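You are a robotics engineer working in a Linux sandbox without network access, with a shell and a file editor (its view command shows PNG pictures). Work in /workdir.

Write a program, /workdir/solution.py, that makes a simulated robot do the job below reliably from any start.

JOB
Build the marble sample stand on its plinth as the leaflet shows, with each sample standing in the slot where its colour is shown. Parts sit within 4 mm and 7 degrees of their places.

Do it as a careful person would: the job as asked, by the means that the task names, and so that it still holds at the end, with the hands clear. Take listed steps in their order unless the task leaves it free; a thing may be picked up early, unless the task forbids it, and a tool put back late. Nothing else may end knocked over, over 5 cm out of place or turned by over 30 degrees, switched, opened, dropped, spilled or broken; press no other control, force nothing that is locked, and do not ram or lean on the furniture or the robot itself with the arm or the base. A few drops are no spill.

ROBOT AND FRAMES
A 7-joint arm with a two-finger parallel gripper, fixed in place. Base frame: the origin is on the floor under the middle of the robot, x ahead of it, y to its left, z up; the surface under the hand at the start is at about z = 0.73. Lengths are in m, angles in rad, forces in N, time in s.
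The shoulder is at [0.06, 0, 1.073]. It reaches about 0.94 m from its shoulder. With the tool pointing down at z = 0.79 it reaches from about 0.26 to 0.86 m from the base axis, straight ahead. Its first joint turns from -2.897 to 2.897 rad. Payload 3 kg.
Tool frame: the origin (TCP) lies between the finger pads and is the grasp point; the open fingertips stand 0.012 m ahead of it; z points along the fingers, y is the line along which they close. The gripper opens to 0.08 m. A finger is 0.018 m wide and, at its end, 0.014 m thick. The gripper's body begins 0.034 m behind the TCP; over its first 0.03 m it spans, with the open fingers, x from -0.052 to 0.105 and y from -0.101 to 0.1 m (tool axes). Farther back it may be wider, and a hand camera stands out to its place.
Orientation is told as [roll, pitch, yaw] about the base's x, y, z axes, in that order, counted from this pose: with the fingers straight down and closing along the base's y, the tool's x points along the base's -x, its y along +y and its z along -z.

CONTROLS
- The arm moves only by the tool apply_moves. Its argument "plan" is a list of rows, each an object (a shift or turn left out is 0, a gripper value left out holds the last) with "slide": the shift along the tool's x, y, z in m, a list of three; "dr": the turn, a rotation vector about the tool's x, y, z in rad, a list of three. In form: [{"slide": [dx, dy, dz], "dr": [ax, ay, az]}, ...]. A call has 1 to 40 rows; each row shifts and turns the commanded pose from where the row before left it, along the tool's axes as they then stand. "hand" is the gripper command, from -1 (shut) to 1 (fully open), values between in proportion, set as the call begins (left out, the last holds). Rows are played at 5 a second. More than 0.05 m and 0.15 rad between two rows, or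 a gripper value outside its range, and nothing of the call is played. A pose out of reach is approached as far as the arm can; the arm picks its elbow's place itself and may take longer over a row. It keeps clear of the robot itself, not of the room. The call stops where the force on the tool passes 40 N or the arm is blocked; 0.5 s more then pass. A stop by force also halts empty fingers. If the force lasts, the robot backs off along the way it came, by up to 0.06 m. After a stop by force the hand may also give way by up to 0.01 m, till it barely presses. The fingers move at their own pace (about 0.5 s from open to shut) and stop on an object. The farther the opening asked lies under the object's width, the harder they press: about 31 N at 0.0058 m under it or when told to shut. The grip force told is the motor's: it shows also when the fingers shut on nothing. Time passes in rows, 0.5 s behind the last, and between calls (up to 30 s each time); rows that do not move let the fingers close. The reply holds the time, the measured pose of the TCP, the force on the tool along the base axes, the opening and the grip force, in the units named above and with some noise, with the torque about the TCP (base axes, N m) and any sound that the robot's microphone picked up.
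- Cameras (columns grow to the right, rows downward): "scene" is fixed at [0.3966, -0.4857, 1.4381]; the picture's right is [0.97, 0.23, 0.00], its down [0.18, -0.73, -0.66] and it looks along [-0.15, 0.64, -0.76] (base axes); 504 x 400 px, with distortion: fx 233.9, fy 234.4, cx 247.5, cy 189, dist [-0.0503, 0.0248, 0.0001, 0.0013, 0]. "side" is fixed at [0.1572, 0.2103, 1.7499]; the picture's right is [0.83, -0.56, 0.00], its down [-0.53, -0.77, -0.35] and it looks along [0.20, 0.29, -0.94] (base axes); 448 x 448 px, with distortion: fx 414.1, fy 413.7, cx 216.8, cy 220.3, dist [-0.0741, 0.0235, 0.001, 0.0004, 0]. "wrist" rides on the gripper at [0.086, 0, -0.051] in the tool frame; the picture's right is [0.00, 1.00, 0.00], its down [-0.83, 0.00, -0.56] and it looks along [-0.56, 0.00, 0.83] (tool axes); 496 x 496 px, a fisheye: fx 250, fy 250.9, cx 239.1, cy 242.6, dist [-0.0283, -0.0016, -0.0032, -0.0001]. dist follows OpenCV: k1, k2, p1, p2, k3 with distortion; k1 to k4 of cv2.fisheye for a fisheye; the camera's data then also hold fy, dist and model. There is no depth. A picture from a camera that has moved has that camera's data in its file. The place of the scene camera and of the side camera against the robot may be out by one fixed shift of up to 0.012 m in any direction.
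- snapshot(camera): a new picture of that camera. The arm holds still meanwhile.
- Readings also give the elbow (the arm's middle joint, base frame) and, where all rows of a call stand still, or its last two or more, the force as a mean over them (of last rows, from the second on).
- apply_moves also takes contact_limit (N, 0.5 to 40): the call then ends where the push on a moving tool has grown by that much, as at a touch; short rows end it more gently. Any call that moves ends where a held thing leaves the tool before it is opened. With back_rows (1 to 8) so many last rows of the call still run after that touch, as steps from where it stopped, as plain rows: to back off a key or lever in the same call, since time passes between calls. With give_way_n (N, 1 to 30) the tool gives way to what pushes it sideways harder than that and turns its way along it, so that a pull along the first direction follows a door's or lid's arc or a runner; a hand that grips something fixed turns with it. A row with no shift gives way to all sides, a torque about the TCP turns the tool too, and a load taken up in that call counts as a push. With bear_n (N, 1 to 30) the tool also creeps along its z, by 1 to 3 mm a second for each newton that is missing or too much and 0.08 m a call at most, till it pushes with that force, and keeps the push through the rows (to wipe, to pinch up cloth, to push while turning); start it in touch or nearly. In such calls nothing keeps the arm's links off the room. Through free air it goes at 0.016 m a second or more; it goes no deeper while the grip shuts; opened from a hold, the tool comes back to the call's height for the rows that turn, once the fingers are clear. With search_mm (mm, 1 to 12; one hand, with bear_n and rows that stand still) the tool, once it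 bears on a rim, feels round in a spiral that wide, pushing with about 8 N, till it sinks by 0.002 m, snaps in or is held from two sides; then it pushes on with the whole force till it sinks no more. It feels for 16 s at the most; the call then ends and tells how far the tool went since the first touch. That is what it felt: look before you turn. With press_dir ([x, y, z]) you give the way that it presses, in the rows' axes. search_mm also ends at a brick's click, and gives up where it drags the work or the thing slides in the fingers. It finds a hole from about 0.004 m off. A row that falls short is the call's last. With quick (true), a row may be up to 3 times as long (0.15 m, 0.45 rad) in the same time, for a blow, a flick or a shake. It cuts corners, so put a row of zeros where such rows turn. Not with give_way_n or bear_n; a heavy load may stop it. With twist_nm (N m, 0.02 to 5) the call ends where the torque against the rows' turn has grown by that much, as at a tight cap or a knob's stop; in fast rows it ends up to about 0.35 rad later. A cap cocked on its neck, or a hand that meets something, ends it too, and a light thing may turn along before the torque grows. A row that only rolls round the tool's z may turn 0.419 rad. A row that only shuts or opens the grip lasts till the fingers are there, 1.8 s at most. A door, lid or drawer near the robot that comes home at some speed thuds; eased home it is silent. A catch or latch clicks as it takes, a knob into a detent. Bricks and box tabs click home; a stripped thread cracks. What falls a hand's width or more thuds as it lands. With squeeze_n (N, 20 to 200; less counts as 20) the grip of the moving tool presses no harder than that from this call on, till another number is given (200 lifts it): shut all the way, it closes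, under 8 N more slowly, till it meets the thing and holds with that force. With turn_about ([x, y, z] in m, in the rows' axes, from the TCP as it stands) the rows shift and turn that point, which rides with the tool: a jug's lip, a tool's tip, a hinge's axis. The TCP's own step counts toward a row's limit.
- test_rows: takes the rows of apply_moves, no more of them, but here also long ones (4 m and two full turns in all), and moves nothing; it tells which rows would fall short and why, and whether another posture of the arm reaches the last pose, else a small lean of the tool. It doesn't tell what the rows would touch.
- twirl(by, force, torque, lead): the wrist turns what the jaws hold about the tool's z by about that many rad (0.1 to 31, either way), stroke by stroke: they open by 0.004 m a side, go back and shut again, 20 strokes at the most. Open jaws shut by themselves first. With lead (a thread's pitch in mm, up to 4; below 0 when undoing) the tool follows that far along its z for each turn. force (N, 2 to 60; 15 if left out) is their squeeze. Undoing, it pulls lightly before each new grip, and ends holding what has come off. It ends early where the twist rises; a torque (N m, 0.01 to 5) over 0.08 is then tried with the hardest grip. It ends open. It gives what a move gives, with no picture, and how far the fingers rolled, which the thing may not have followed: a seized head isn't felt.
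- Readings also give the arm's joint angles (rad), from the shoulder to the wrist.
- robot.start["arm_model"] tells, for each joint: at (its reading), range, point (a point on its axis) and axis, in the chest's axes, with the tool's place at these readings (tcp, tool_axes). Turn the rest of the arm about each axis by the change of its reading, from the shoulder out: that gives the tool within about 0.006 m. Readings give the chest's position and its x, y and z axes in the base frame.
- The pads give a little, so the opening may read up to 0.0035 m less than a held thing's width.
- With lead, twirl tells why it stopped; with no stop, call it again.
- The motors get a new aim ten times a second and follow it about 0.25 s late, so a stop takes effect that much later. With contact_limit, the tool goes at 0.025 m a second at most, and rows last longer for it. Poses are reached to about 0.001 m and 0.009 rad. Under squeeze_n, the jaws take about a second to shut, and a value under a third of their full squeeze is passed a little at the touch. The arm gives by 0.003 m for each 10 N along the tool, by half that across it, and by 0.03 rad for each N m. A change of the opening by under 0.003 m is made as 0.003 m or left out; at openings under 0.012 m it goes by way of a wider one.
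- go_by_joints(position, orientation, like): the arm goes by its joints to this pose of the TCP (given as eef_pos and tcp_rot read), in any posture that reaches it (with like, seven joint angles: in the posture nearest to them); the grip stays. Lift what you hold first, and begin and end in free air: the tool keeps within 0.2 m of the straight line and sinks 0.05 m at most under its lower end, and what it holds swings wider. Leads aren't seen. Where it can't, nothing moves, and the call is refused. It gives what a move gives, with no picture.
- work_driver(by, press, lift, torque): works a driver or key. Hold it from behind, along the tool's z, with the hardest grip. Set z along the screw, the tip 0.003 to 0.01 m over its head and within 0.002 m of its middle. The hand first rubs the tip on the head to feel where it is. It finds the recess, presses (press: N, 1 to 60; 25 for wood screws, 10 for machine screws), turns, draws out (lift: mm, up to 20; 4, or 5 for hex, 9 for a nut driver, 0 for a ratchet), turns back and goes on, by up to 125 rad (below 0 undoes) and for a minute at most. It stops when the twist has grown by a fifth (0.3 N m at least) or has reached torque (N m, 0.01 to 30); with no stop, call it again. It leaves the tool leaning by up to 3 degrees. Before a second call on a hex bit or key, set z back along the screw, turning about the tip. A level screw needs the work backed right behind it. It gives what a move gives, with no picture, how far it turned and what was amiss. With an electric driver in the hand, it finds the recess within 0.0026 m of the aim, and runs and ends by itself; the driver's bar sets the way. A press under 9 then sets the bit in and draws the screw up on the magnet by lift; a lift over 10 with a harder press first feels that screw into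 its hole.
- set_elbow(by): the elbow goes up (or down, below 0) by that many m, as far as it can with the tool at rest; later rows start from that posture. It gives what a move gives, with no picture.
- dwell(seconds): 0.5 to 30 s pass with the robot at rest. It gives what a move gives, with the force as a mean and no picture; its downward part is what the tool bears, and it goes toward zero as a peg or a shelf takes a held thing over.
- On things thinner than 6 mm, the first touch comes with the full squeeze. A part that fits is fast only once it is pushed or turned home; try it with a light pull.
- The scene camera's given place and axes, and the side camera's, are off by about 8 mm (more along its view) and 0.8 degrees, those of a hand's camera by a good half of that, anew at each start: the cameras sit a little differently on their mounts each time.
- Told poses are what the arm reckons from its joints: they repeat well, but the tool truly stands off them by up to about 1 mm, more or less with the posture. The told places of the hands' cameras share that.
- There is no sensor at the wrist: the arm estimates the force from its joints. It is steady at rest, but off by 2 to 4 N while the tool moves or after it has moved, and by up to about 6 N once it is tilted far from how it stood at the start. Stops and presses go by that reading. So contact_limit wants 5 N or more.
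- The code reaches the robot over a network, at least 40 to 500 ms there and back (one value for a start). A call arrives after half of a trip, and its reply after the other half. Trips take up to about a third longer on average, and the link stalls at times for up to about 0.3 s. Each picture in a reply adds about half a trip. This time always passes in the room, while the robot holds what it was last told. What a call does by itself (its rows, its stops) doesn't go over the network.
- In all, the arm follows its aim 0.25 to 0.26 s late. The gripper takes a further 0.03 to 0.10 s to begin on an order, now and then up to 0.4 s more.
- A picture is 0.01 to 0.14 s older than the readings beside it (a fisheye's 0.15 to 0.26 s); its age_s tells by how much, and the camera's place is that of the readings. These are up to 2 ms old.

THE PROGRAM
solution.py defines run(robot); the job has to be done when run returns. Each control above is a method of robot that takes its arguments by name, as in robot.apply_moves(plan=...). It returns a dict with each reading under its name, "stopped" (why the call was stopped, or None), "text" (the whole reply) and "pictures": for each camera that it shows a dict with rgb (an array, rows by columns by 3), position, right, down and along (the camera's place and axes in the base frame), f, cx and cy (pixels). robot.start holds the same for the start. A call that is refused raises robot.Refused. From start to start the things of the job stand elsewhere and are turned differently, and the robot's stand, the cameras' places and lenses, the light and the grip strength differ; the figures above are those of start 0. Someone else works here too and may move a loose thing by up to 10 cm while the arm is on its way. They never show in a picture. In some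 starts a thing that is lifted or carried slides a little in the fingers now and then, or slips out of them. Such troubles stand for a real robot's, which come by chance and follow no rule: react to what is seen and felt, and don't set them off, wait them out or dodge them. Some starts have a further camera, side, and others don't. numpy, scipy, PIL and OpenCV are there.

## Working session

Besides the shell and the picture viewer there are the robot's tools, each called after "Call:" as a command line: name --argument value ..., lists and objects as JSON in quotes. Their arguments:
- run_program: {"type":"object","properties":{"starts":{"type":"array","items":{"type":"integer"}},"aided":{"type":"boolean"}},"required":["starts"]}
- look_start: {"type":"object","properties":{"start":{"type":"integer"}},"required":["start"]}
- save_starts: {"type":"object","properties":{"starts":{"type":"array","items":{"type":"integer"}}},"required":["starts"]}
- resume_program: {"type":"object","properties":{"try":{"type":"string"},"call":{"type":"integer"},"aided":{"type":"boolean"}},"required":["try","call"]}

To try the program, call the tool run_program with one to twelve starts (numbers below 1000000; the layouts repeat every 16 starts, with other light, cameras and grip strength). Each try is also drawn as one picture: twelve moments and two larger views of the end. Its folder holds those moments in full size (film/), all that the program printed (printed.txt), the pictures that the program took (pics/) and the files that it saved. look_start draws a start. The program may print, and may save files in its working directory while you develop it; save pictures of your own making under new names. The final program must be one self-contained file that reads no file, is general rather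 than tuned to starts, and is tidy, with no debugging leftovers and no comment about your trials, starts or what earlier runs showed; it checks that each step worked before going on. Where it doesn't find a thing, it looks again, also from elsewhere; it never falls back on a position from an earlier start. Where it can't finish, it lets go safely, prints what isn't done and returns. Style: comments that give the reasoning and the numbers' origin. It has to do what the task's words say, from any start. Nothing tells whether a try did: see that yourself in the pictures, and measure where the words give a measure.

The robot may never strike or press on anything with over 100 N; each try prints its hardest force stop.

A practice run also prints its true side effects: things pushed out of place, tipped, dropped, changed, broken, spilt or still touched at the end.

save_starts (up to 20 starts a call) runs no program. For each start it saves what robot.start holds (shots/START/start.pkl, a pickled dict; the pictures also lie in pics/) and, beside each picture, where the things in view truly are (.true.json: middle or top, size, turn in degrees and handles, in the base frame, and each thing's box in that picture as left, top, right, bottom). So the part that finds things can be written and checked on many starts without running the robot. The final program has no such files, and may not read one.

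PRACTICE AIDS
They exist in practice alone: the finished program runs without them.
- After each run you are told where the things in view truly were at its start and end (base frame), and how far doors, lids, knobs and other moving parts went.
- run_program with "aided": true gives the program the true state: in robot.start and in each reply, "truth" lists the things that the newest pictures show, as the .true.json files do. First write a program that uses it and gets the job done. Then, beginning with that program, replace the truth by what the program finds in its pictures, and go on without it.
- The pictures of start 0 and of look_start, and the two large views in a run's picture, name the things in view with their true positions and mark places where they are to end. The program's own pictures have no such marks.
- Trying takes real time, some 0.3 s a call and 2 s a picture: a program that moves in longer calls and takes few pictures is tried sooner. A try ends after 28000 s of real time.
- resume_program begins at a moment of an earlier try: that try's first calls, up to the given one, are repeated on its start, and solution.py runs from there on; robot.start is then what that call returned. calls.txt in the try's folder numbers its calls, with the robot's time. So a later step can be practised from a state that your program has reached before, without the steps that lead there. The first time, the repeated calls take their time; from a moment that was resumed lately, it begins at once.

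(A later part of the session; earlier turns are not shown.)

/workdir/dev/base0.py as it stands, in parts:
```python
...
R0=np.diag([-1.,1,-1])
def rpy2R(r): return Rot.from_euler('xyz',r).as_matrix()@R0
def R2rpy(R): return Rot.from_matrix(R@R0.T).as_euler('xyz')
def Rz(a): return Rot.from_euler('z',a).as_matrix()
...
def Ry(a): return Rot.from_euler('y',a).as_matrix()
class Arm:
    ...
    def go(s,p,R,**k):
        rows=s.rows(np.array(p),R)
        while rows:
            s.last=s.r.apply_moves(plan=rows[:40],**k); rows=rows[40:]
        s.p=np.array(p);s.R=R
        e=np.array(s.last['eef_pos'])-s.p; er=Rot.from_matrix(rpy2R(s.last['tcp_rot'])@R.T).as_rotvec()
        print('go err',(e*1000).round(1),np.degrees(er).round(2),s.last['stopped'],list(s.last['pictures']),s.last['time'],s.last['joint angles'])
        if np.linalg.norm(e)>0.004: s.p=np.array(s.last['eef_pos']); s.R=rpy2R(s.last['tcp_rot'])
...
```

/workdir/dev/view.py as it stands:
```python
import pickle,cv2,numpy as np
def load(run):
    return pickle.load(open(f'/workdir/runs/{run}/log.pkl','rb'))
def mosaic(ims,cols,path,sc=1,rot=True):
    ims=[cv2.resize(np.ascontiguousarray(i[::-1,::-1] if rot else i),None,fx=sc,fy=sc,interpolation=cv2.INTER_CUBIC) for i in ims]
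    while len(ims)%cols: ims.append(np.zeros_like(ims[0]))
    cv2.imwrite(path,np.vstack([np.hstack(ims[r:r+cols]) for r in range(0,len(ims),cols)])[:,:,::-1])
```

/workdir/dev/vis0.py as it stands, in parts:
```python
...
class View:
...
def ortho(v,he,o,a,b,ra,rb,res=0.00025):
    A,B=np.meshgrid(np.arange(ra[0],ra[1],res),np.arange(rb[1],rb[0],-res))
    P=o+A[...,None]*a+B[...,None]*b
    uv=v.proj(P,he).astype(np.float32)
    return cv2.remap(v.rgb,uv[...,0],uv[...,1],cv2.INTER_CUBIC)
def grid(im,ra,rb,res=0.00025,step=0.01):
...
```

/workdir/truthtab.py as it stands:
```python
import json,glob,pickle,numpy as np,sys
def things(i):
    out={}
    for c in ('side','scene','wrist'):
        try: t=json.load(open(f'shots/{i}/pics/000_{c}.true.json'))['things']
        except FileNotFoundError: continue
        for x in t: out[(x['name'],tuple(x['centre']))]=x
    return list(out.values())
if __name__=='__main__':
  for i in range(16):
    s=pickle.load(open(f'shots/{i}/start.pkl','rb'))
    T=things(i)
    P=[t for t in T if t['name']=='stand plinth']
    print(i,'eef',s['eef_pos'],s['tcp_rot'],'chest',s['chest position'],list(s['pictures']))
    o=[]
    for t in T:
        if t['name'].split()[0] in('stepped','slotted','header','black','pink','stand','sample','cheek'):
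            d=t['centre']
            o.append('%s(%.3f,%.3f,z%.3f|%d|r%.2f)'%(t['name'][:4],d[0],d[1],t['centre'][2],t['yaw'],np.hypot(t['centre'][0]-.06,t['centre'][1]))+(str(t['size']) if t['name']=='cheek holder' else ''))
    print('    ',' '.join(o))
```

View /tmp/a.png

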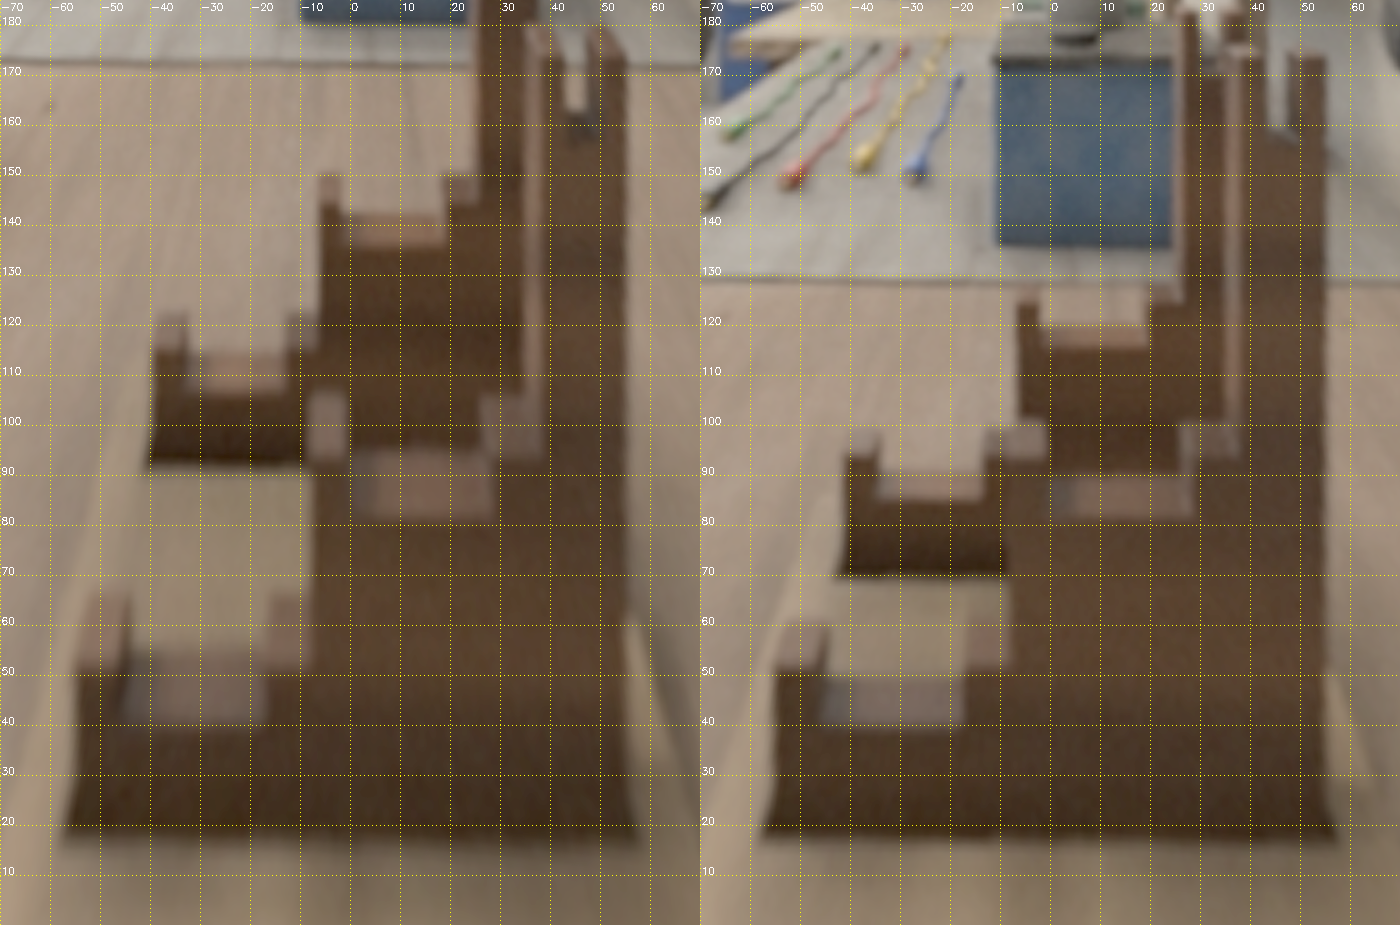

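View /tmp/b.png

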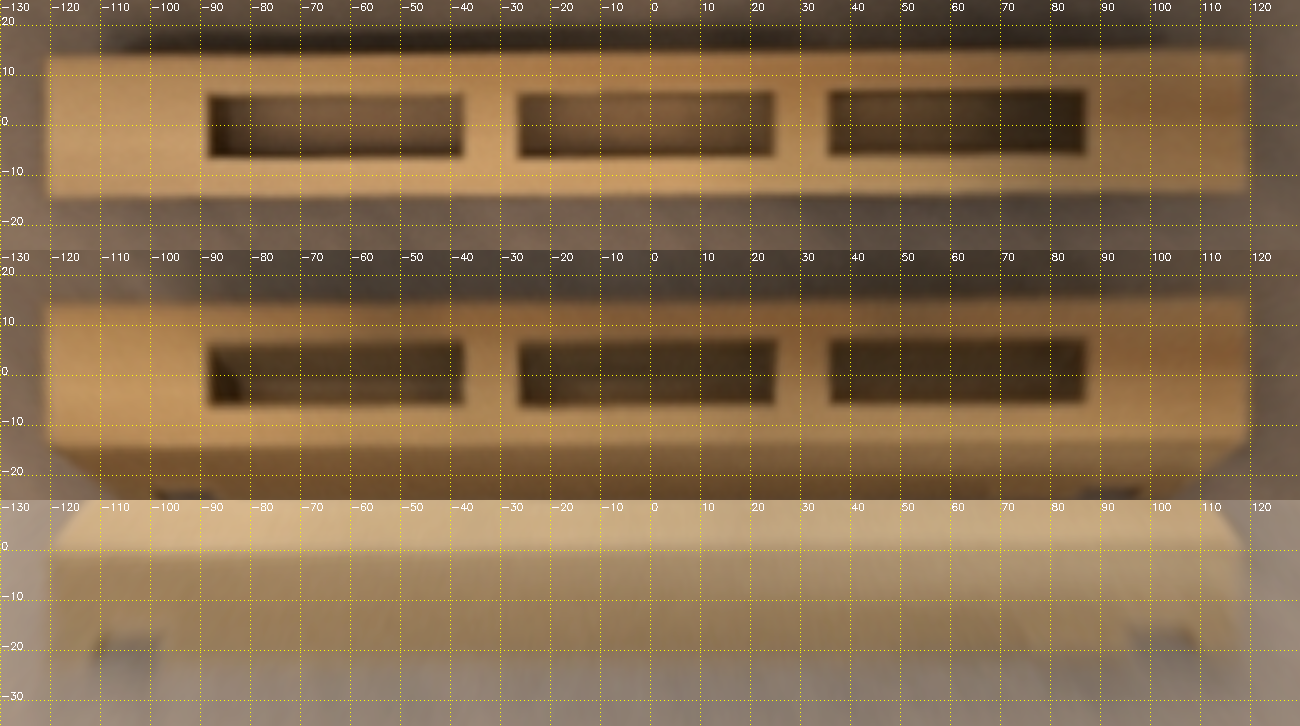

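```bash
cd /workdir; python3 -c "
import pickle,numpy as np
for i in range(16):
    s=pickle.load(open(f'shots/{i}/start.pkl','rb'))
    for c in('scene','side'):
        p=s['pictures'][c]; print(i,c,p['position'],p['along'],p['f'],p['rgb'].shape,p['model'],end=' | ')
    print()
" | cut -c1-260
```

```text
0 scene [ 0.3966 -0.4857  1.4381] [-0.154   0.6372 -0.7552] 233.9 (400, 504, 3) radial | 0 side [0.1572 0.2103 1.7499] [ 0.1982  0.292  -0.9357] 414.1 (448, 448, 3) radial | 
1 scene [ 0.0637 -0.4884  1.2815] [ 0.6127  0.5148 -0.5996] 258.1 (400, 504, 3) radial | 1 side [ 0.2311 -0.2213  1.7899] [ 0.3319  0.1775 -0.9265] 382.7 (448, 448, 3) radial | 
2 scene [0.2305 0.4895 1.4382] [ 0.4668 -0.4673 -0.7508] 257.1 (400, 504, 3) radial | 2 side [0.407  0.1471 1.8033] [ 0.272  -0.0688 -0.9598] 366.7 (448, 448, 3) radial | 
3 scene [0.225  0.6431 1.4342] [ 0.2201 -0.3065 -0.9261] 277.7 (400, 504, 3) radial | 3 side [0.1953 0.415  1.8062] [ 0.3529  0.0704 -0.933 ] 347.5 (448, 448, 3) radial | 
4 scene [ 0.067  -0.4981  1.4365] [ 0.7569  0.0868 -0.6478] 213.5 (400, 504, 3) radial | 4 side [0.3685 0.1241 1.8484] [ 0.2023 -0.0967 -0.9745] 314.6 (448, 448, 3) radial | 
5 scene [0.398  0.4871 1.4327] [-0.0879 -0.5752 -0.8133] 215.1 (400, 504, 3) radial | 5 side [ 0.2434 -0.1667  1.8399] [ 0.3413  0.2125 -0.9156] 414.9 (448, 448, 3) radial | 
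6 scene [0.2327 0.6476 1.4327] [ 0.5694 -0.1071 -0.8151] 189.0 (400, 504, 3) radial | 6 side [0.3369 0.2519 1.8072] [ 0.1468  0.1535 -0.9772] 380.5 (448, 448, 3) radial | 
7 scene [0.2243 0.6442 1.4338] [ 0.1935 -0.2577 -0.9467] 261.9 (400, 504, 3) radial | 7 side [0.3709 0.169  1.8542] [ 0.0455  0.3131 -0.9486] 418.3 (448, 448, 3) radial | 
8 scene [0.4003 0.6427 1.4338] [ 0.015  -0.3236 -0.9461] 218.1 (400, 504, 3) radial | 8 side [0.0736 0.3352 2.0845] [ 0.3344  0.068  -0.94  ] 518.9 (448, 448, 3) radial | 
9 scene [ 0.2254 -0.4877  1.4329] [ 0.2382  0.5478 -0.802 ] 282.6 (400, 504, 3) radial | 9 side [0.3633 0.0106 1.7861] [ 0.2194  0.0239 -0.9753] 418.0 (448, 448, 3) radial | 
10 scene [0.2288 0.4976 1.2745] [ 0.3913 -0.1069 -0.914 ] 205.4 (400, 504, 3) radial | 10 side [0.1547 0.3196 1.7299] [ 0.3123  0.1306 -0.941 ] 375.4 (448, 448, 3) radial | 
11 scene [ 0.4079 -0.6323  1.2796] [ 0.3537  0.7854 -0.5079] 278.8 (400, 504, 3) radial | 11 side [0.5745 0.0435 1.8319] [ 0.0122  0.0623 -0.998 ] 362.8 (448, 448, 3) radial | 
12 scene [0.0632 0.6504 1.2767] [ 0.5837  0.016  -0.8118] 188.2 (400, 504, 3) radial | 12 side [0.4849 0.4628 1.8356] [-0.108   0.0482 -0.993 ] 433.7 (448, 448, 3) radial | 
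13 scene [ 0.0595 -0.4874  1.435 ] [ 0.4226  0.5612 -0.7116] 270.4 (400, 504, 3) radial | 13 side [0.2272 0.1576 2.1399] [ 0.2482 -0.1586 -0.9557] 471.3 (448, 448, 3) radial | 
14 scene [ 0.2221 -0.4834  1.4359] [ 0.092   0.7373 -0.6693] 243.1 (400, 504, 3) radial | 14 side [0.2185 0.1217 1.7995] [ 0.2809  0.2928 -0.914 ] 409.3 (448, 448, 3) radial | 
15 scene [0.0623 0.4979 1.2723] [ 0.5476 -0.0965 -0.8311] 185.0 (400, 504, 3) radial | 15 side [0.161  0.3373 1.8459] [ 0.1858  0.1804 -0.9659] 416.6 (448, 448, 3) radial | 
```

```bash
cd /workdir; cat dev/base0.py > solution.py; cat >> solution.py <<'E'
def run(robot):
    A=Arm(robot)
    c=robot.start['pictures']['scene']
    C=np.array(c['position']);al=np.array(c['along']);dn=np.array(c['down']);rt=np.array(c['right'])
    def snap2(tag):
        r=robot.snapshot(camera='scene'); A.log.append((tag,r,A.last))
    A.go(A.p+[0,0,0.1],A.R)
    Ry_=np.c_[np.cross(al,dn),al,dn]
    A.go(C+0.4*al+0.04*dn,Ry_)
    A.go(C+0.27*al+0.04*dn,Ry_); snap2('y')
    A.go(C+0.19*al+0.0*dn,Ry_); snap2('y')
    A.go(C+0.30*al+0.04*dn,Ry_)
    Rx_=np.c_[-al,np.cross(dn,-al),dn]
    A.go(C+0.30*al+0.04*dn,Rx_); snap2('x')
    A.go(C+0.19*al+0.0*dn,Rx_,hand=0.25); snap2('x')
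    A.go(C+0.30*al+0.04*dn,Rx_)
    Rx2=np.c_[al,np.cross(dn,al),dn]
    A.go(C+0.30*al+0.04*dn,Ry_)
    A.go(C+0.30*al+0.04*dn,Rx2); snap2('x2')
    A.go(C+0.12*al+0.0*dn,Rx2); snap2('x2')
    A.go(C+0.35*al+0.04*dn,Rx2)
    A.go(C+0.35*al+0.04*dn,Ry_)
    A.go([0.42,0.2,1.0],R0,hand=-1)
    A.go([0.42,0.2,0.9],R0)
    r=robot.snapshot(camera='wrist'); A.log.append(('shut',r,A.last))
    def touch(R,z0,hand,xy=(0.42,0.2),n=40):
        A.go([xy[0],xy[1],0.88],R,hand=hand)
        A.go([xy[0],xy[1],z0],R)
        r=robot.apply_moves(plan=[{'slide':(R.T@[0,0,-0.002]).tolist()}]*n,contact_limit=6)
        r2=robot.dwell(seconds=0.6)
        print('TOUCH',np.degrees(R2rpy(R)).round(),hand,r['stopped'],r['eef_pos'],r['ft_force'],r2['eef_pos'],r2['ft_force'],r2['wrist_torque'],r2['grip_width'])
        A.p=np.array(r2['eef_pos']);A.R=rpy2R(r2['tcp_rot'])
        A.go([xy[0],xy[1],0.88],R)
    touch(R0,0.76,0.25)
    print(A.last['text'])
    for a in (-15,-30,-45,-60,15,30,45):
        touch(Ry(np.radians(a))@R0,0.81 if a<0 else 0.79,0.25,xy=(0.45,0.2) if a<0 else (0.38,0.2))
    for a in (-15,-30,-45,-60):
        touch(Ry(np.radians(a))@Rz(-np.pi*.999)@R0,0.80,0.25,xy=(0.48,0.2))
    pickle.dump(A.log,open('log.pkl','wb'))
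E
```

```text
(no output)
```

Call:
run_program --starts '[11]'

```text
start 11: the program ran to its end; ended at 166 s after 82 calls; force stops 0; side effects: none; picture: runs/004_start11/film.png
truly, at the start (base frame, m): stepped cheek middle [0.711, -0.099, 0.823], turned -69.0 degrees; stepped cheek middle [0.734, -0.161, 0.823], turned -69.0 degrees; slotted rail middle [0.429, -0.009, 0.742], turned 63.0 degrees; slotted rail middle [0.56, -0.162, 0.742], turned 95.0 degrees; header sign middle [0.647, 0.411, 0.759], turned -81.0 degrees; black marble sample middle [0.534, 0.393, 0.761], turned -81.0 degrees; yellow marble sample middle [0.601, 0.321, 0.761], turned -81.0 degrees; green marble sample middle [0.575, 0.483, 0.761], turned -81.0 degrees; red marble sample middle [0.588, 0.402, 0.761], turned -81.0 degrees; white marble sample middle [0.492, 0.304, 0.761], turned -81.0 degrees; blue marble sample middle [0.479, 0.385, 0.761], turned -81.0 degrees; brown marble sample middle [0.546, 0.312, 0.761], turned -81.0 degrees; pink marble sample middle [0.467, 0.466, 0.761], turned -81.0 degrees; grey marble sample middle [0.521, 0.474, 0.761], turned -81.0 degrees; stand plinth middle [0.648, 0.1, 0.741], turned -90.0 degrees; sample holder middle [0.563, 0.398, 0.739], turned -81.0 degrees
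truly, at the end (base frame, m): stepped cheek middle [0.711, -0.099, 0.823], turned -69.0 degrees; stepped cheek middle [0.734, -0.161, 0.823], turned -69.0 degrees; slotted rail middle [0.429, -0.009, 0.742], turned 63.0 degrees; slotted rail middle [0.56, -0.162, 0.742], turned 95.0 degrees; header sign middle [0.647, 0.411, 0.759], turned -81.0 degrees; black marble sample middle [0.534, 0.393, 0.761], turned -81.0 degrees; yellow marble sample middle [0.601, 0.321, 0.761], turned -81.0 degrees; green marble sample middle [0.575, 0.483, 0.761], turned -81.0 degrees; red marble sample middle [0.588, 0.402, 0.761], turned -81.0 degrees; white marble sample middle [0.492, 0.304, 0.761], turned -81.0 degrees; blue marble sample middle [0.479, 0.385, 0.761], turned -81.0 degrees; brown marble sample middle [0.546, 0.312, 0.761], turned -81.0 degrees; pink marble sample middle [0.467, 0.466, 0.761], turned -81.0 degrees; grey marble sample middle [0.521, 0.474, 0.761], turned -81.0 degrees; stand plinth middle [0.648, 0.1, 0.741], turned -90.0 degrees; sample holder middle [0.563, 0.398, 0.739], turned -81.0 degrees
ool changed by as much as was asked; the commanded pose now lies on the row's line, as far along as the tool got [0.3801, 0.1995, 0.7449] [0.8, -2.4, 1.3] [0.3801, 0.1995, 0.7449] [0.7, -2.3, 1.1] [0.18, 0.16, 0.04] 0.0496
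go err [ 0.  -0.2  0.2] [-0.29 -0.48 -0.06] None [] 115.5 [-0.967, 1.321, 1.44, 2.243, -0.728, 1.611, 1.164]
go err [-23.3  -0.1   0.4] [10.73 -0.19 40.71] None [] 120.3 [-0.323, 0.047, 0.841, 2.674, 0.934, 0.237, 2.07]
go err [-12.3  -0.5  38.5] [ 5.84 -0.64 20.79] None [] 123.5 [1.768, 0.532, -1.129, 2.55, 1.56, 0.447, 2.079]
TOUCH [   0.   15. -180.] 0.25 None [0.4677, 0.2074, 0.7601] [-0.2, 0.1, 0.3] [0.4676, 0.2074, 0.7601] [-0.2, 0.2, 0.5] [0.08, 0.03, -0.02] 0.0496
go err [-1.3 -1.1  0.7] [-0.12 -0.13 -0.13] None [] 136.1 [0.07, 0.41, 0.602, 2.143, 2.372, -0.564, 1.25]
go err [-0.6 -1.1  0.6] [ 0.44  0.09 -0.16] None [] 138.1 [1.395, 0.349, -0.674, 2.363, 2.264, -0.188, 1.635]
go err [-0.5 -0.3  0.6] [ 0.19 -0.19 -0.19] None [] 139.1 [1.494, 0.658, -0.761, 2.321, 2.456, 0.038, 1.616]
TOUCH [   0.   30. -180.] 0.25 stopped in row 30: the force on the tool changed by as much as was asked; the commanded pose now lies on the row's line, as far along as the tool got [0.479, 0.1991, 0.7453] [0.7, 0.0, 3.0] [0.4792, 0.2002, 0.7451] [1.5, 0.6, 1.6] [-0.11, 0.23, -0.36] 0.0496
go err [-0.2 -0.6 -0.2] [ 0.09 -0.02 -0.18] None [] 147.9 [1.4, 0.36, -0.688, 2.347, 2.323, -0.188, 1.571]
go err [-0.3 -0.4  0.5] [0.13 0.14 0.08] None [] 149.1 [1.993, 0.791, -1.208, 2.449, 2.644, 0.112, 1.592]
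go err [ 0.4 -0.7 -0.9] [-0.03 -0.21 -0.08] None [] 150.0 [1.895, 1.031, -1.031, 2.388, 2.822, 0.237, 1.621]
TOUCH [   0.   45. -180.] 0.25 stopped in row 30: the force on the tool changed by as much as was asked; the commanded pose now lies on the row's line, as far along as the tool got [0.4796, 0.1997, 0.745] [0.2, 0.4, 2.1] [0.4797, 0.1997, 0.745] [0.5, 0.4, 1.7] [0.0, 0.27, -0.3] 0.0496
go err [ 0.  -0.5 -0.3] [0.01 0.08 0.07] None [] 159.3 [2.019, 0.838, -1.208, 2.463, 2.559, 0.134, 1.723]
go err [-0.1 -0.2 -0.6] [-0.04 -0.22  0.05] None [] 160.5 [2.217, 1.299, -1.211, 2.506, 2.848, 0.255, 1.862]
go err [ 0.8  0.5 21.8] [-0.31  0.58 -0.16] None [] 161.5 [2.217, 1.494, -1.068, 2.443, 2.855, 0.288, 2.077]
TOUCH [   0.   60. -180.] 0.25 None [0.4822, 0.2014, 0.8123] [1.6, 0.0, 2.4] [0.4822, 0.2014, 0.8124] [1.7, 0.1, 2.4] [-0.19, 0.4, -0.29] 0.0496
go err [-0.1  0.5 -0.6] [-0.33  0.06 -0.04] None [] 165.7 [2.22, 1.307, -1.206, 2.506, 2.819, 0.253, 1.897]
```

```bash
cd /workdir; grep TOUCH runs/004_start11/printed.txt | sed 's/: the force.*tool got//'; cd dev; python3 -c "
from view import *
L=load('004_start11')
I=[list(r['pictures'].values())[0]['rgb'] for t,r,l in L]
mosaic(I[:6],3,'/tmp/a.png',1.2,rot=False)
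"
```

```text
TOUCH [0. 0. 0.] 0.25 stopped in row 11 [0.4202, 0.2004, 0.7423] [-0.5, 0.3, 1.0] [0.4204, 0.2003, 0.7423] [-1.1, 0.1, 1.6] [0.09, -0.06, 0.04] 0.0496
TOUCH [  0. -15.   0.] 0.25 stopped in row 36 [0.4501, 0.2001, 0.744] [0.9, 1.0, 2.0] [0.4501, 0.2, 0.744] [0.8, 0.6, 1.4] [-0.17, 0.2, -0.13] 0.0496
TOUCH [  0. -30.   0.] 0.25 stopped in row 35 [0.4493, 0.2002, 0.7452] [-0.1, 0.2, 2.9] [0.4493, 0.2002, 0.7452] [-0.1, 0.2, 2.6] [-0.03, 0.04, -0.18] 0.0499
TOUCH [  0. -45.   0.] 0.25 stopped in row 26 [0.4494, 0.1995, 0.7626] [1.2, 0.7, 2.6] [0.4494, 0.1995, 0.7627] [1.2, 0.8, 2.6] [-0.09, 0.35, -0.27] 0.0496
TOUCH [  0. -60.   0.] 0.25 None [0.4515, 0.2011, 0.8105] [1.4, 0.6, 2.2] [0.4515, 0.201, 0.8105] [1.4, 0.4, 2.1] [-0.1, 0.29, -0.4] 0.0496
TOUCH [ 0. 15.  0.] 0.25 stopped in row 26 [0.3793, 0.2004, 0.7444] [-1.0, -0.9, 1.4] [0.3793, 0.2004, 0.7444] [-1.0, -0.8, 0.9] [0.17, -0.2, -0.07] 0.0499
TOUCH [ 0. 30.  0.] 0.25 stopped in row 25 [0.3797, 0.2001, 0.7449] [-0.9, -2.3, 1.0] [0.3798, 0.2001, 0.7449] [-1.0, -2.0, 0.6] [0.33, -0.09, 0.2] 0.0496
TOUCH [ 0. 45.  0.] 0.25 stopped in row 25 [0.3801, 0.1995, 0.7449] [0.8, -2.4, 1.3] [0.3801, 0.1995, 0.7449] [0.7, -2.3, 1.1] [0.18, 0.16, 0.04] 0.0496
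TOUCH [   0.   15. -180.] 0.25 None [0.4677, 0.2074, 0.7601] [-0.2, 0.1, 0.3] [0.4676, 0.2074, 0.7601] [-0.2, 0.2, 0.5] [0.08, 0.03, -0.02] 0.0496
TOUCH [   0.   30. -180.] 0.25 stopped in row 30 [0.479, 0.1991, 0.7453] [0.7, 0.0, 3.0] [0.4792, 0.2002, 0.7451] [1.5, 0.6, 1.6] [-0.11, 0.23, -0.36] 0.0496
TOUCH [   0.   45. -180.] 0.25 stopped in row 30 [0.4796, 0.1997, 0.745] [0.2, 0.4, 2.1] [0.4797, 0.1997, 0.745] [0.5, 0.4, 1.7] [0.0, 0.27, -0.3] 0.0496
TOUCH [   0.   60. -180.] 0.25 None [0.4822, 0.2014, 0.8123] [1.6, 0.0, 2.4] [0.4822, 0.2014, 0.8124] [1.7, 0.1, 2.4] [-0.19, 0.4, -0.29] 0.0496
```

View /tmp/a.png

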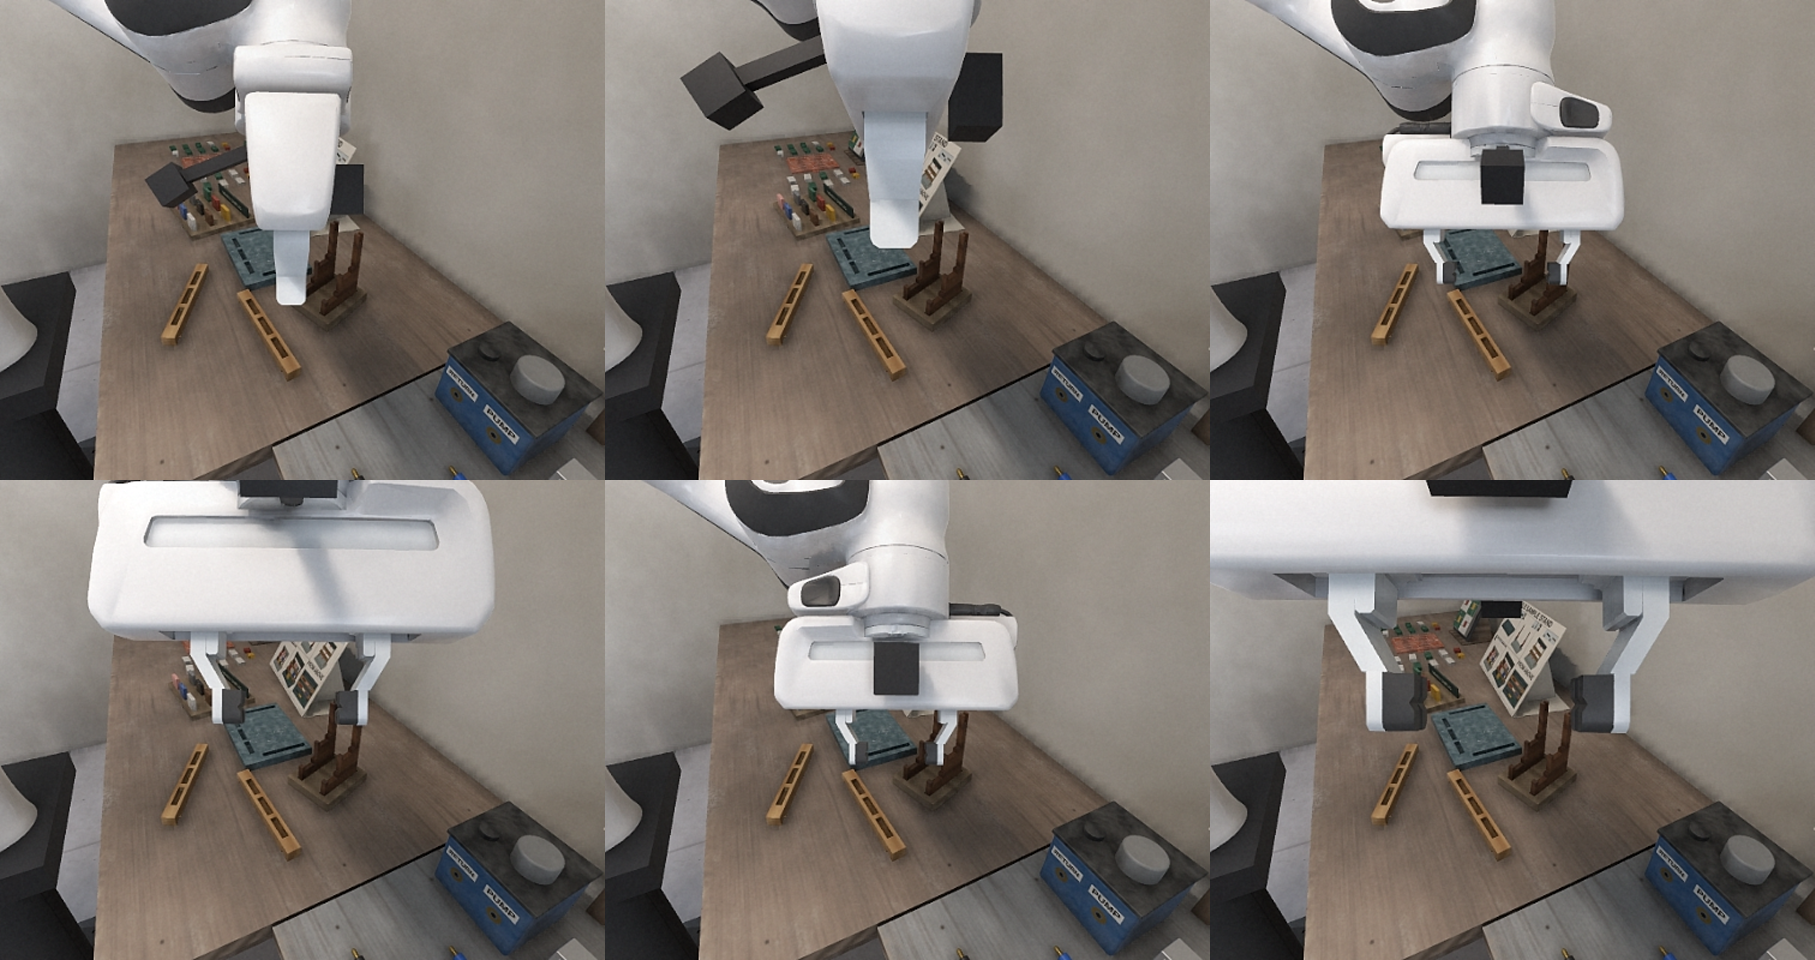

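```bash
cd /workdir/dev; cat > /tmp/g.py <<'E'
import sys; sys.path.insert(0,'/workdir/dev')
from view import *
from vis0 import *
from base0 import rpy2R
L=load('004_start11')
class PV(View):
    def proj(s,P,he):
        Q=(P-s.p)@s.R; x=Q[...,0]/Q[...,2];y=Q[...,1]/Q[...,2];r2=x*x+y*y;k=s.k
        g=1+k[0]*r2+k[1]*r2*r2
        return np.stack([x*g+2*k[2]*x*y+k[3]*(r2+2*x*x),y*g+k[2]*(r2+2*y*y)+2*k[3]*x*y],-1)*s.f+s.c
out=[]
t,r,l=L[1];v=PV(r['pictures']['scene']);R=rpy2R(l['tcp_rot']);p=np.array(l['eef_pos'])
print((v.p-p)@R)
ra=(-.07,.12);rb=(-.02,.13)
a=grid(ortho(v,None,p-R[:,1]*0.014,R[:,0],-R[:,2],ra,rb,.00025),ra,rb)
t,r,l=L[5];v=PV(r['pictures']['scene']);R=rpy2R(l['tcp_rot']);p=np.array(l['eef_pos'])
print((v.p-p)@R,l['grip_width'])
ra=(-.06,.06);rb=(-.025,.05)
b=grid(ortho(v,None,p-R[:,0]*.009,R[:,1],-R[:,2],ra,rb,.000125),ra,rb,.000125,.005)
cv2.imwrite('/tmp/a.png',np.hstack([a[:600],b[:600]])[:,:,::-1])
E
python3 /tmp/g.py
```

```text
[ 1.59523843e-04 -1.90439731e-01 -5.59970120e-04]
[-1.20651084e-01 -5.85932204e-04  1.12737309e-04] 0.0499
```

View /tmp/a.png

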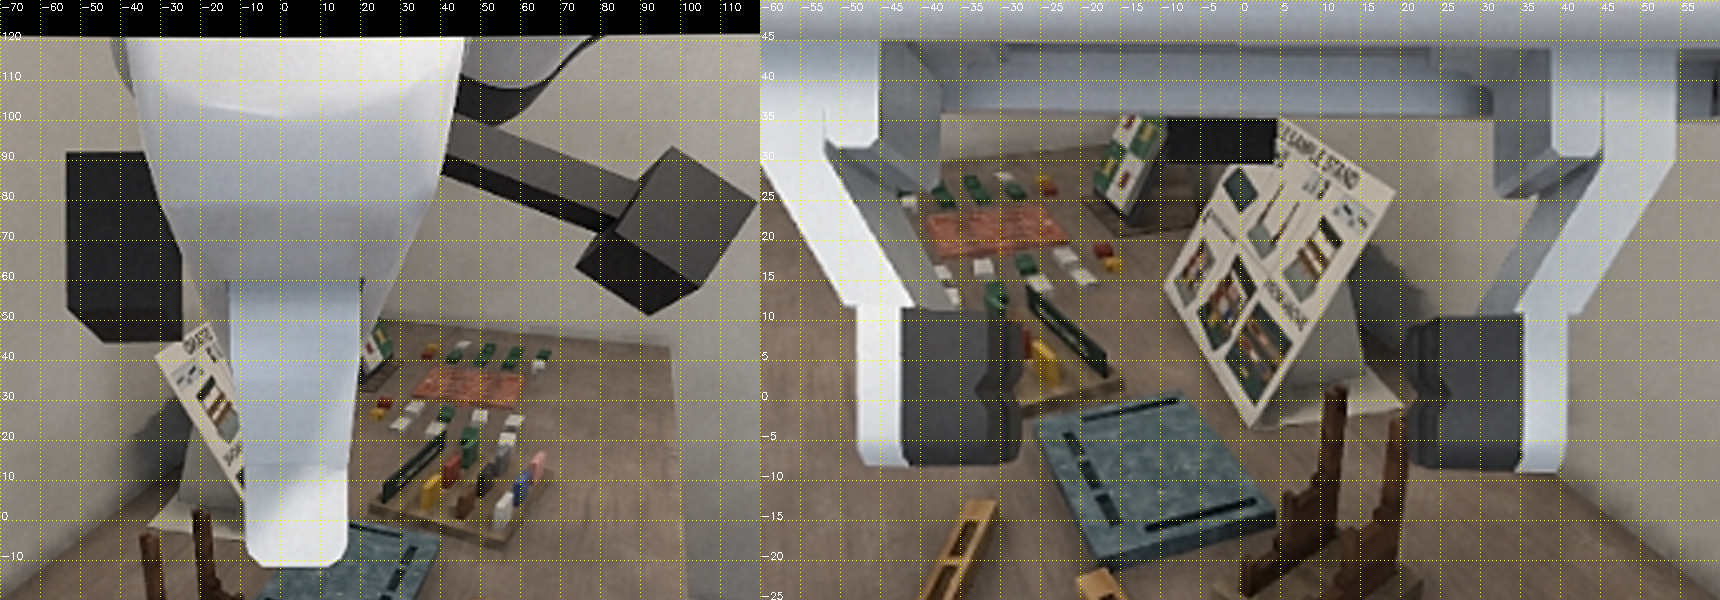

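```bash
cd /workdir/dev; cat > /tmp/g.py <<'E'
import sys; sys.path.insert(0,'/workdir/dev')
from view import *
from vis0 import *
import json
L=load('003_start9')
V=[View(r['pictures']['wrist']) for t,r in L]
he=np.load('he9.npy')
# corners clicked in the upright 2x pictures 15 and 16
def uv(x,y): return np.array([495-((x+.5)/2-.5),495-((y+.5)/2-.5)])
obs={'bl':[(15,uv(217,671)),(16,uv(1090-992,672))],'br':[(15,uv(752,664)),(16,uv(1742-992,693))],'mid':[(15,uv(573,485)),(16,uv(1480-992,440))],'mid2':[(15,uv(362,493)),(16,uv(1211-992,454))],'top':[(15,uv(573,283)),(16,uv(1475-992,170))]}
P={}
for k,o in obs.items():
    r=least_squares(lambda p:np.concatenate([V[i].proj(p,he)-q for i,q in o]),[.8,.2,.8]);P[k]=r.x;print(k,r.x.round(4),r.fun.round(1))
A=np.array(list(P.values()));c=A.mean(0);n=np.linalg.svd(A-c)[2][2];n*=-np.sign(n[0]);print(n,np.degrees(np.arcsin(n[2])))
a=np.cross([0,0,1],n);a/=np.linalg.norm(a);b=np.cross(n,a)
o=(P['bl']+P['br'])/2
ra=(-.23,.23);rb=(-.02,.34)
print(o,a,b)
im=grid(ortho(V[15],he,o,a,b,ra,rb,.0005),ra,rb,.0005,.02)
im2=grid(ortho(V[16],he,o,a,b,ra,rb,.0005),ra,rb,.0005,.02)
cv2.imwrite('/tmp/a.png',np.hstack([im,im2])[:,:,::-1])
E
python3 /tmp/g.py
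```

```text
bl [0.7739 0.4871 0.7354] [ 0.   0.1  0.  -0.1]
br [0.7835 0.0739 0.7447] [ 0.  0. -0. -0.]
mid [0.8596 0.2143 0.8515] [ 0. -0. -0.  0.]
mid2 [0.8483 0.3489 0.8547] [-0.1  0.5  0.1 -0.4]
top [0.9082 0.2166 0.9695] [ 0.2 -0.1 -0.1  0.1]
[-0.86620071 -0.01217026  0.499548  ] 29.970100696133734
[0.77869439 0.2804857  0.74005476] [ 0.01404877 -0.99990131  0.        ] [0.4994987  0.00701804 0.86628621]
```

View /tmp/a.png

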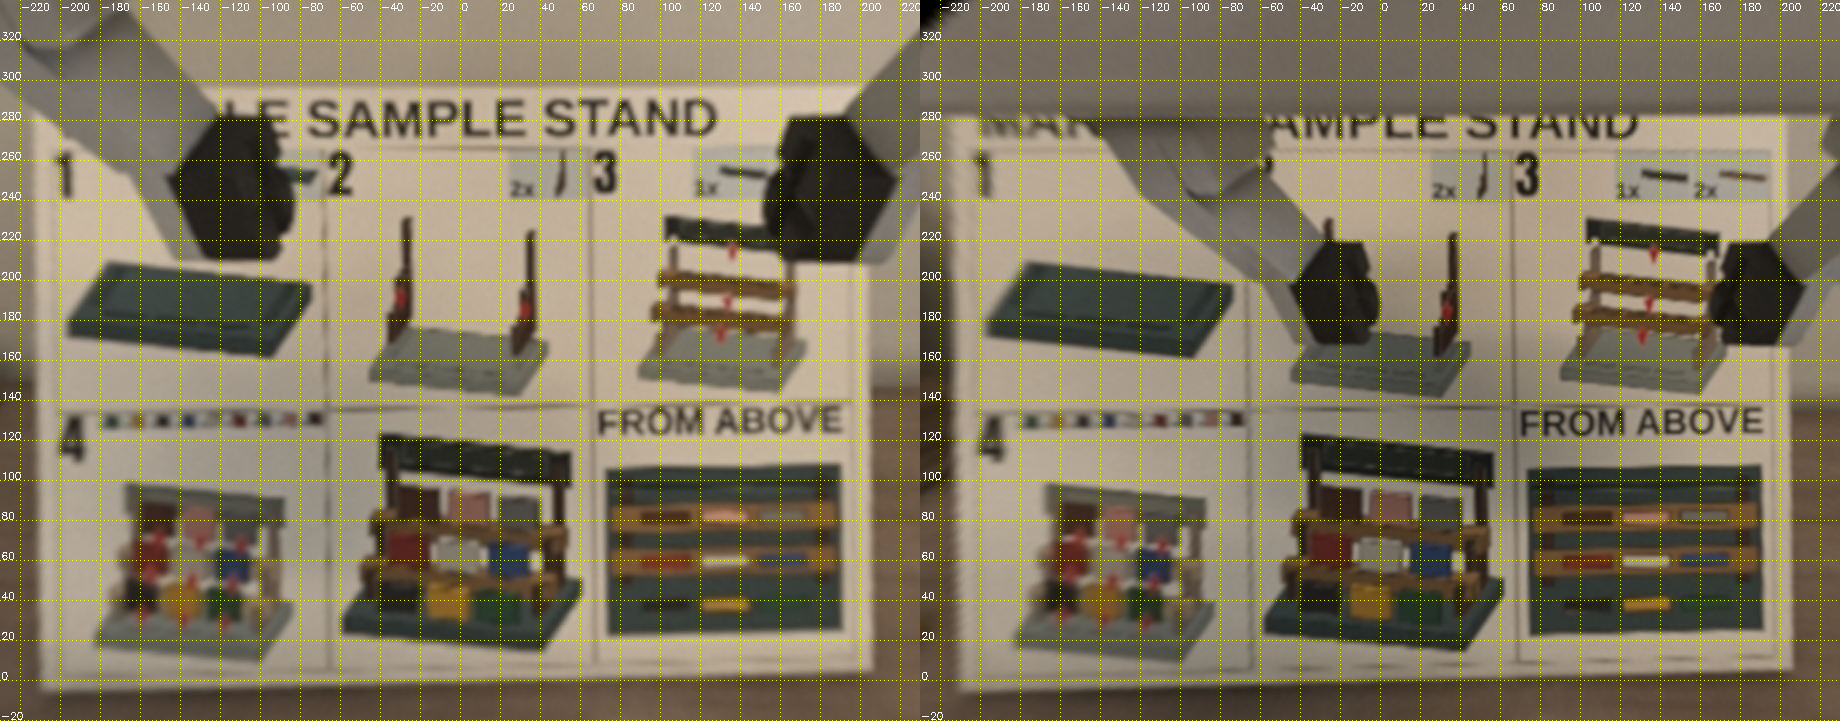

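```bash
cd /workdir/dev; cat >> vis0.py <<'E'
class PV(View):
    def proj(s,P,he=None):
        Q=(P-s.p)@s.R; x=Q[...,0]/Q[...,2];y=Q[...,1]/Q[...,2];r2=x*x+y*y;k=s.k
        g=1+k[0]*r2+k[1]*r2*r2
        return np.stack([x*g+2*k[2]*x*y+k[3]*(r2+2*x*x),y*g+k[2]*(r2+2*y*y)+2*k[3]*x*y],-1)*s.f+s.c
E
cat > /tmp/g.py <<'E'
import sys,os; sys.path.insert(0,'/workdir/dev'); sys.path.insert(0,'/workdir')
from view import *
from vis0 import *
from scipy.optimize import minimize
os.chdir('/workdir')
import truthtab
def fr(x):
    a=np.array([np.cos(x[2]),np.sin(x[2]),0]);v=np.array([-a[1],a[0],0]);b=v*.5+np.array([0,0,.866])
    return np.array([x[0],x[1],.733]),a,b
S=[pickle.load(open(f'shots/{i}/start.pkl','rb')) for i in range(16)]
ra=(-.24,.24);rb=(-.03,.32)
def g(im): return im.astype(np.float32).mean(-1)
v=PV(S[9]['pictures']['side']);x9=[.775,.28,-np.pi/2]
T=g(ortho(v,None,*fr(x9),ra,rb,.004))
outs=[]
for i in range(16):
    v=PV(S[i]['pictures']['side']);th=truthtab.things(i)
    h=[t for t in th if t['name']=='header sign'][0]
    y0=-np.pi/2 if h['yaw']<-70 else -np.pi/4
    def sc(x):
        a=g(ortho(v,None,*fr(x),ra,rb,.004));return -np.corrcoef(a.ravel(),T.ravel())[0,1]
    o,a,b=fr([0,0,y0]);w=np.array([-a[1],a[0]])
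    c=[np.r_[h['centre'][:2]+a[:2]*du+w*dv,y0] for du in np.arange(-.2,.25,.02) for dv in np.arange(0,.3,.02)]
    x=min(c,key=sc);r=minimize(sc,x,method='Nelder-Mead',options=dict(initial_simplex=np.vstack([x,x+np.diag([.01,.01,.05])])));x=r.x
    o,a,b=fr(x);w=np.array([-a[1],a[0]]);d=np.array(h['centre'][:2])-o[:2]
    hy=np.radians(h['yaw']);hu=np.array([np.cos(hy),np.sin(hy)]);hv=np.array([-hu[1],hu[0]]);ds=np.array(h['centre'][:2])-[.06,0]
    print(i,x[:2].round(3),round(np.degrees(x[2]),1),round(r.fun,2),'header in leaflet frame u %.3f v %.3f dyaw %.0f'%(d@a[:2],d@w,h['yaw']-np.degrees(x[2])),' d.u %.3f d.v %.3f'%(ds@hu,ds@hv))
    outs.append(ortho(v,None,o,a,b,(-.08,.22),(0,.14),.001))
mosaic(outs,4,'/tmp/a.png',1.3,rot=False)
E
python3 /tmp/g.py
```

```text
0 [0.362 0.84 ] -38.9 -0.94 header in leaflet frame u -0.077 v -0.110 dyaw -15  d.u -0.547 d.v 0.611
1 [0.81  0.141] -103.0 -0.89 header in leaflet frame u -0.004 v -0.191 dyaw 6  d.u -0.254 d.v 0.538
2 [0.846 0.298] -90.8 -0.95 header in leaflet frame u 0.056 v -0.092 dyaw -4  d.u -0.303 d.v 0.670
3 [0.437 0.774] -50.0 -0.92 header in leaflet frame u 0.002 v -0.044 dyaw 2  d.u -0.323 d.v 0.754
4 [0.845 0.32 ] -90.7 -0.95 header in leaflet frame u 0.032 v -0.100 dyaw -13  d.u -0.446 d.v 0.594
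5 [0.834 0.224] -94.3 -0.91 header in leaflet frame u -0.051 v -0.191 dyaw -3  d.u -0.358 d.v 0.547
6 [0.454 0.768] -43.4 -0.96 header in leaflet frame u -0.042 v -0.078 dyaw -5  d.u -0.342 d.v 0.726
7 [0.399 0.868] -46.7 -0.82 header in leaflet frame u 0.020 v -0.203 dyaw 6  d.u -0.314 d.v 0.673
8 [0.57  0.723] -55.5 -0.91 header in leaflet frame u -0.045 v -0.161 dyaw 8  d.u -0.262 d.v 0.709
9 [0.775 0.28 ] -90.0 -1.0 header in leaflet frame u -0.051 v -0.071 dyaw 5  d.u -0.274 d.v 0.670
10 [0.518 0.663] -45.3 -0.97 header in leaflet frame u -0.104 v -0.164 dyaw 5  d.u -0.195 d.v 0.649
11 [0.79  0.351] -99.0 -0.9 header in leaflet frame u -0.036 v -0.151 dyaw 18  d.u -0.314 d.v 0.644
12 [0.286 0.875] -48.8 -0.77 header in leaflet frame u 0.033 v -0.089 dyaw 10  d.u -0.358 d.v 0.729
13 [0.812 0.172] -95.2 -0.92 header in leaflet frame u 0.013 v -0.094 dyaw -19  d.u -0.421 d.v 0.532
14 [0.451 0.759] -47.7 -0.95 header in leaflet frame u -0.011 v -0.153 dyaw -11  d.u -0.430 d.v 0.573
15 [0.352 0.887] -46.8 -0.9 header in leaflet frame u -0.015 v -0.098 dyaw 10  d.u -0.332 d.v 0.790
```

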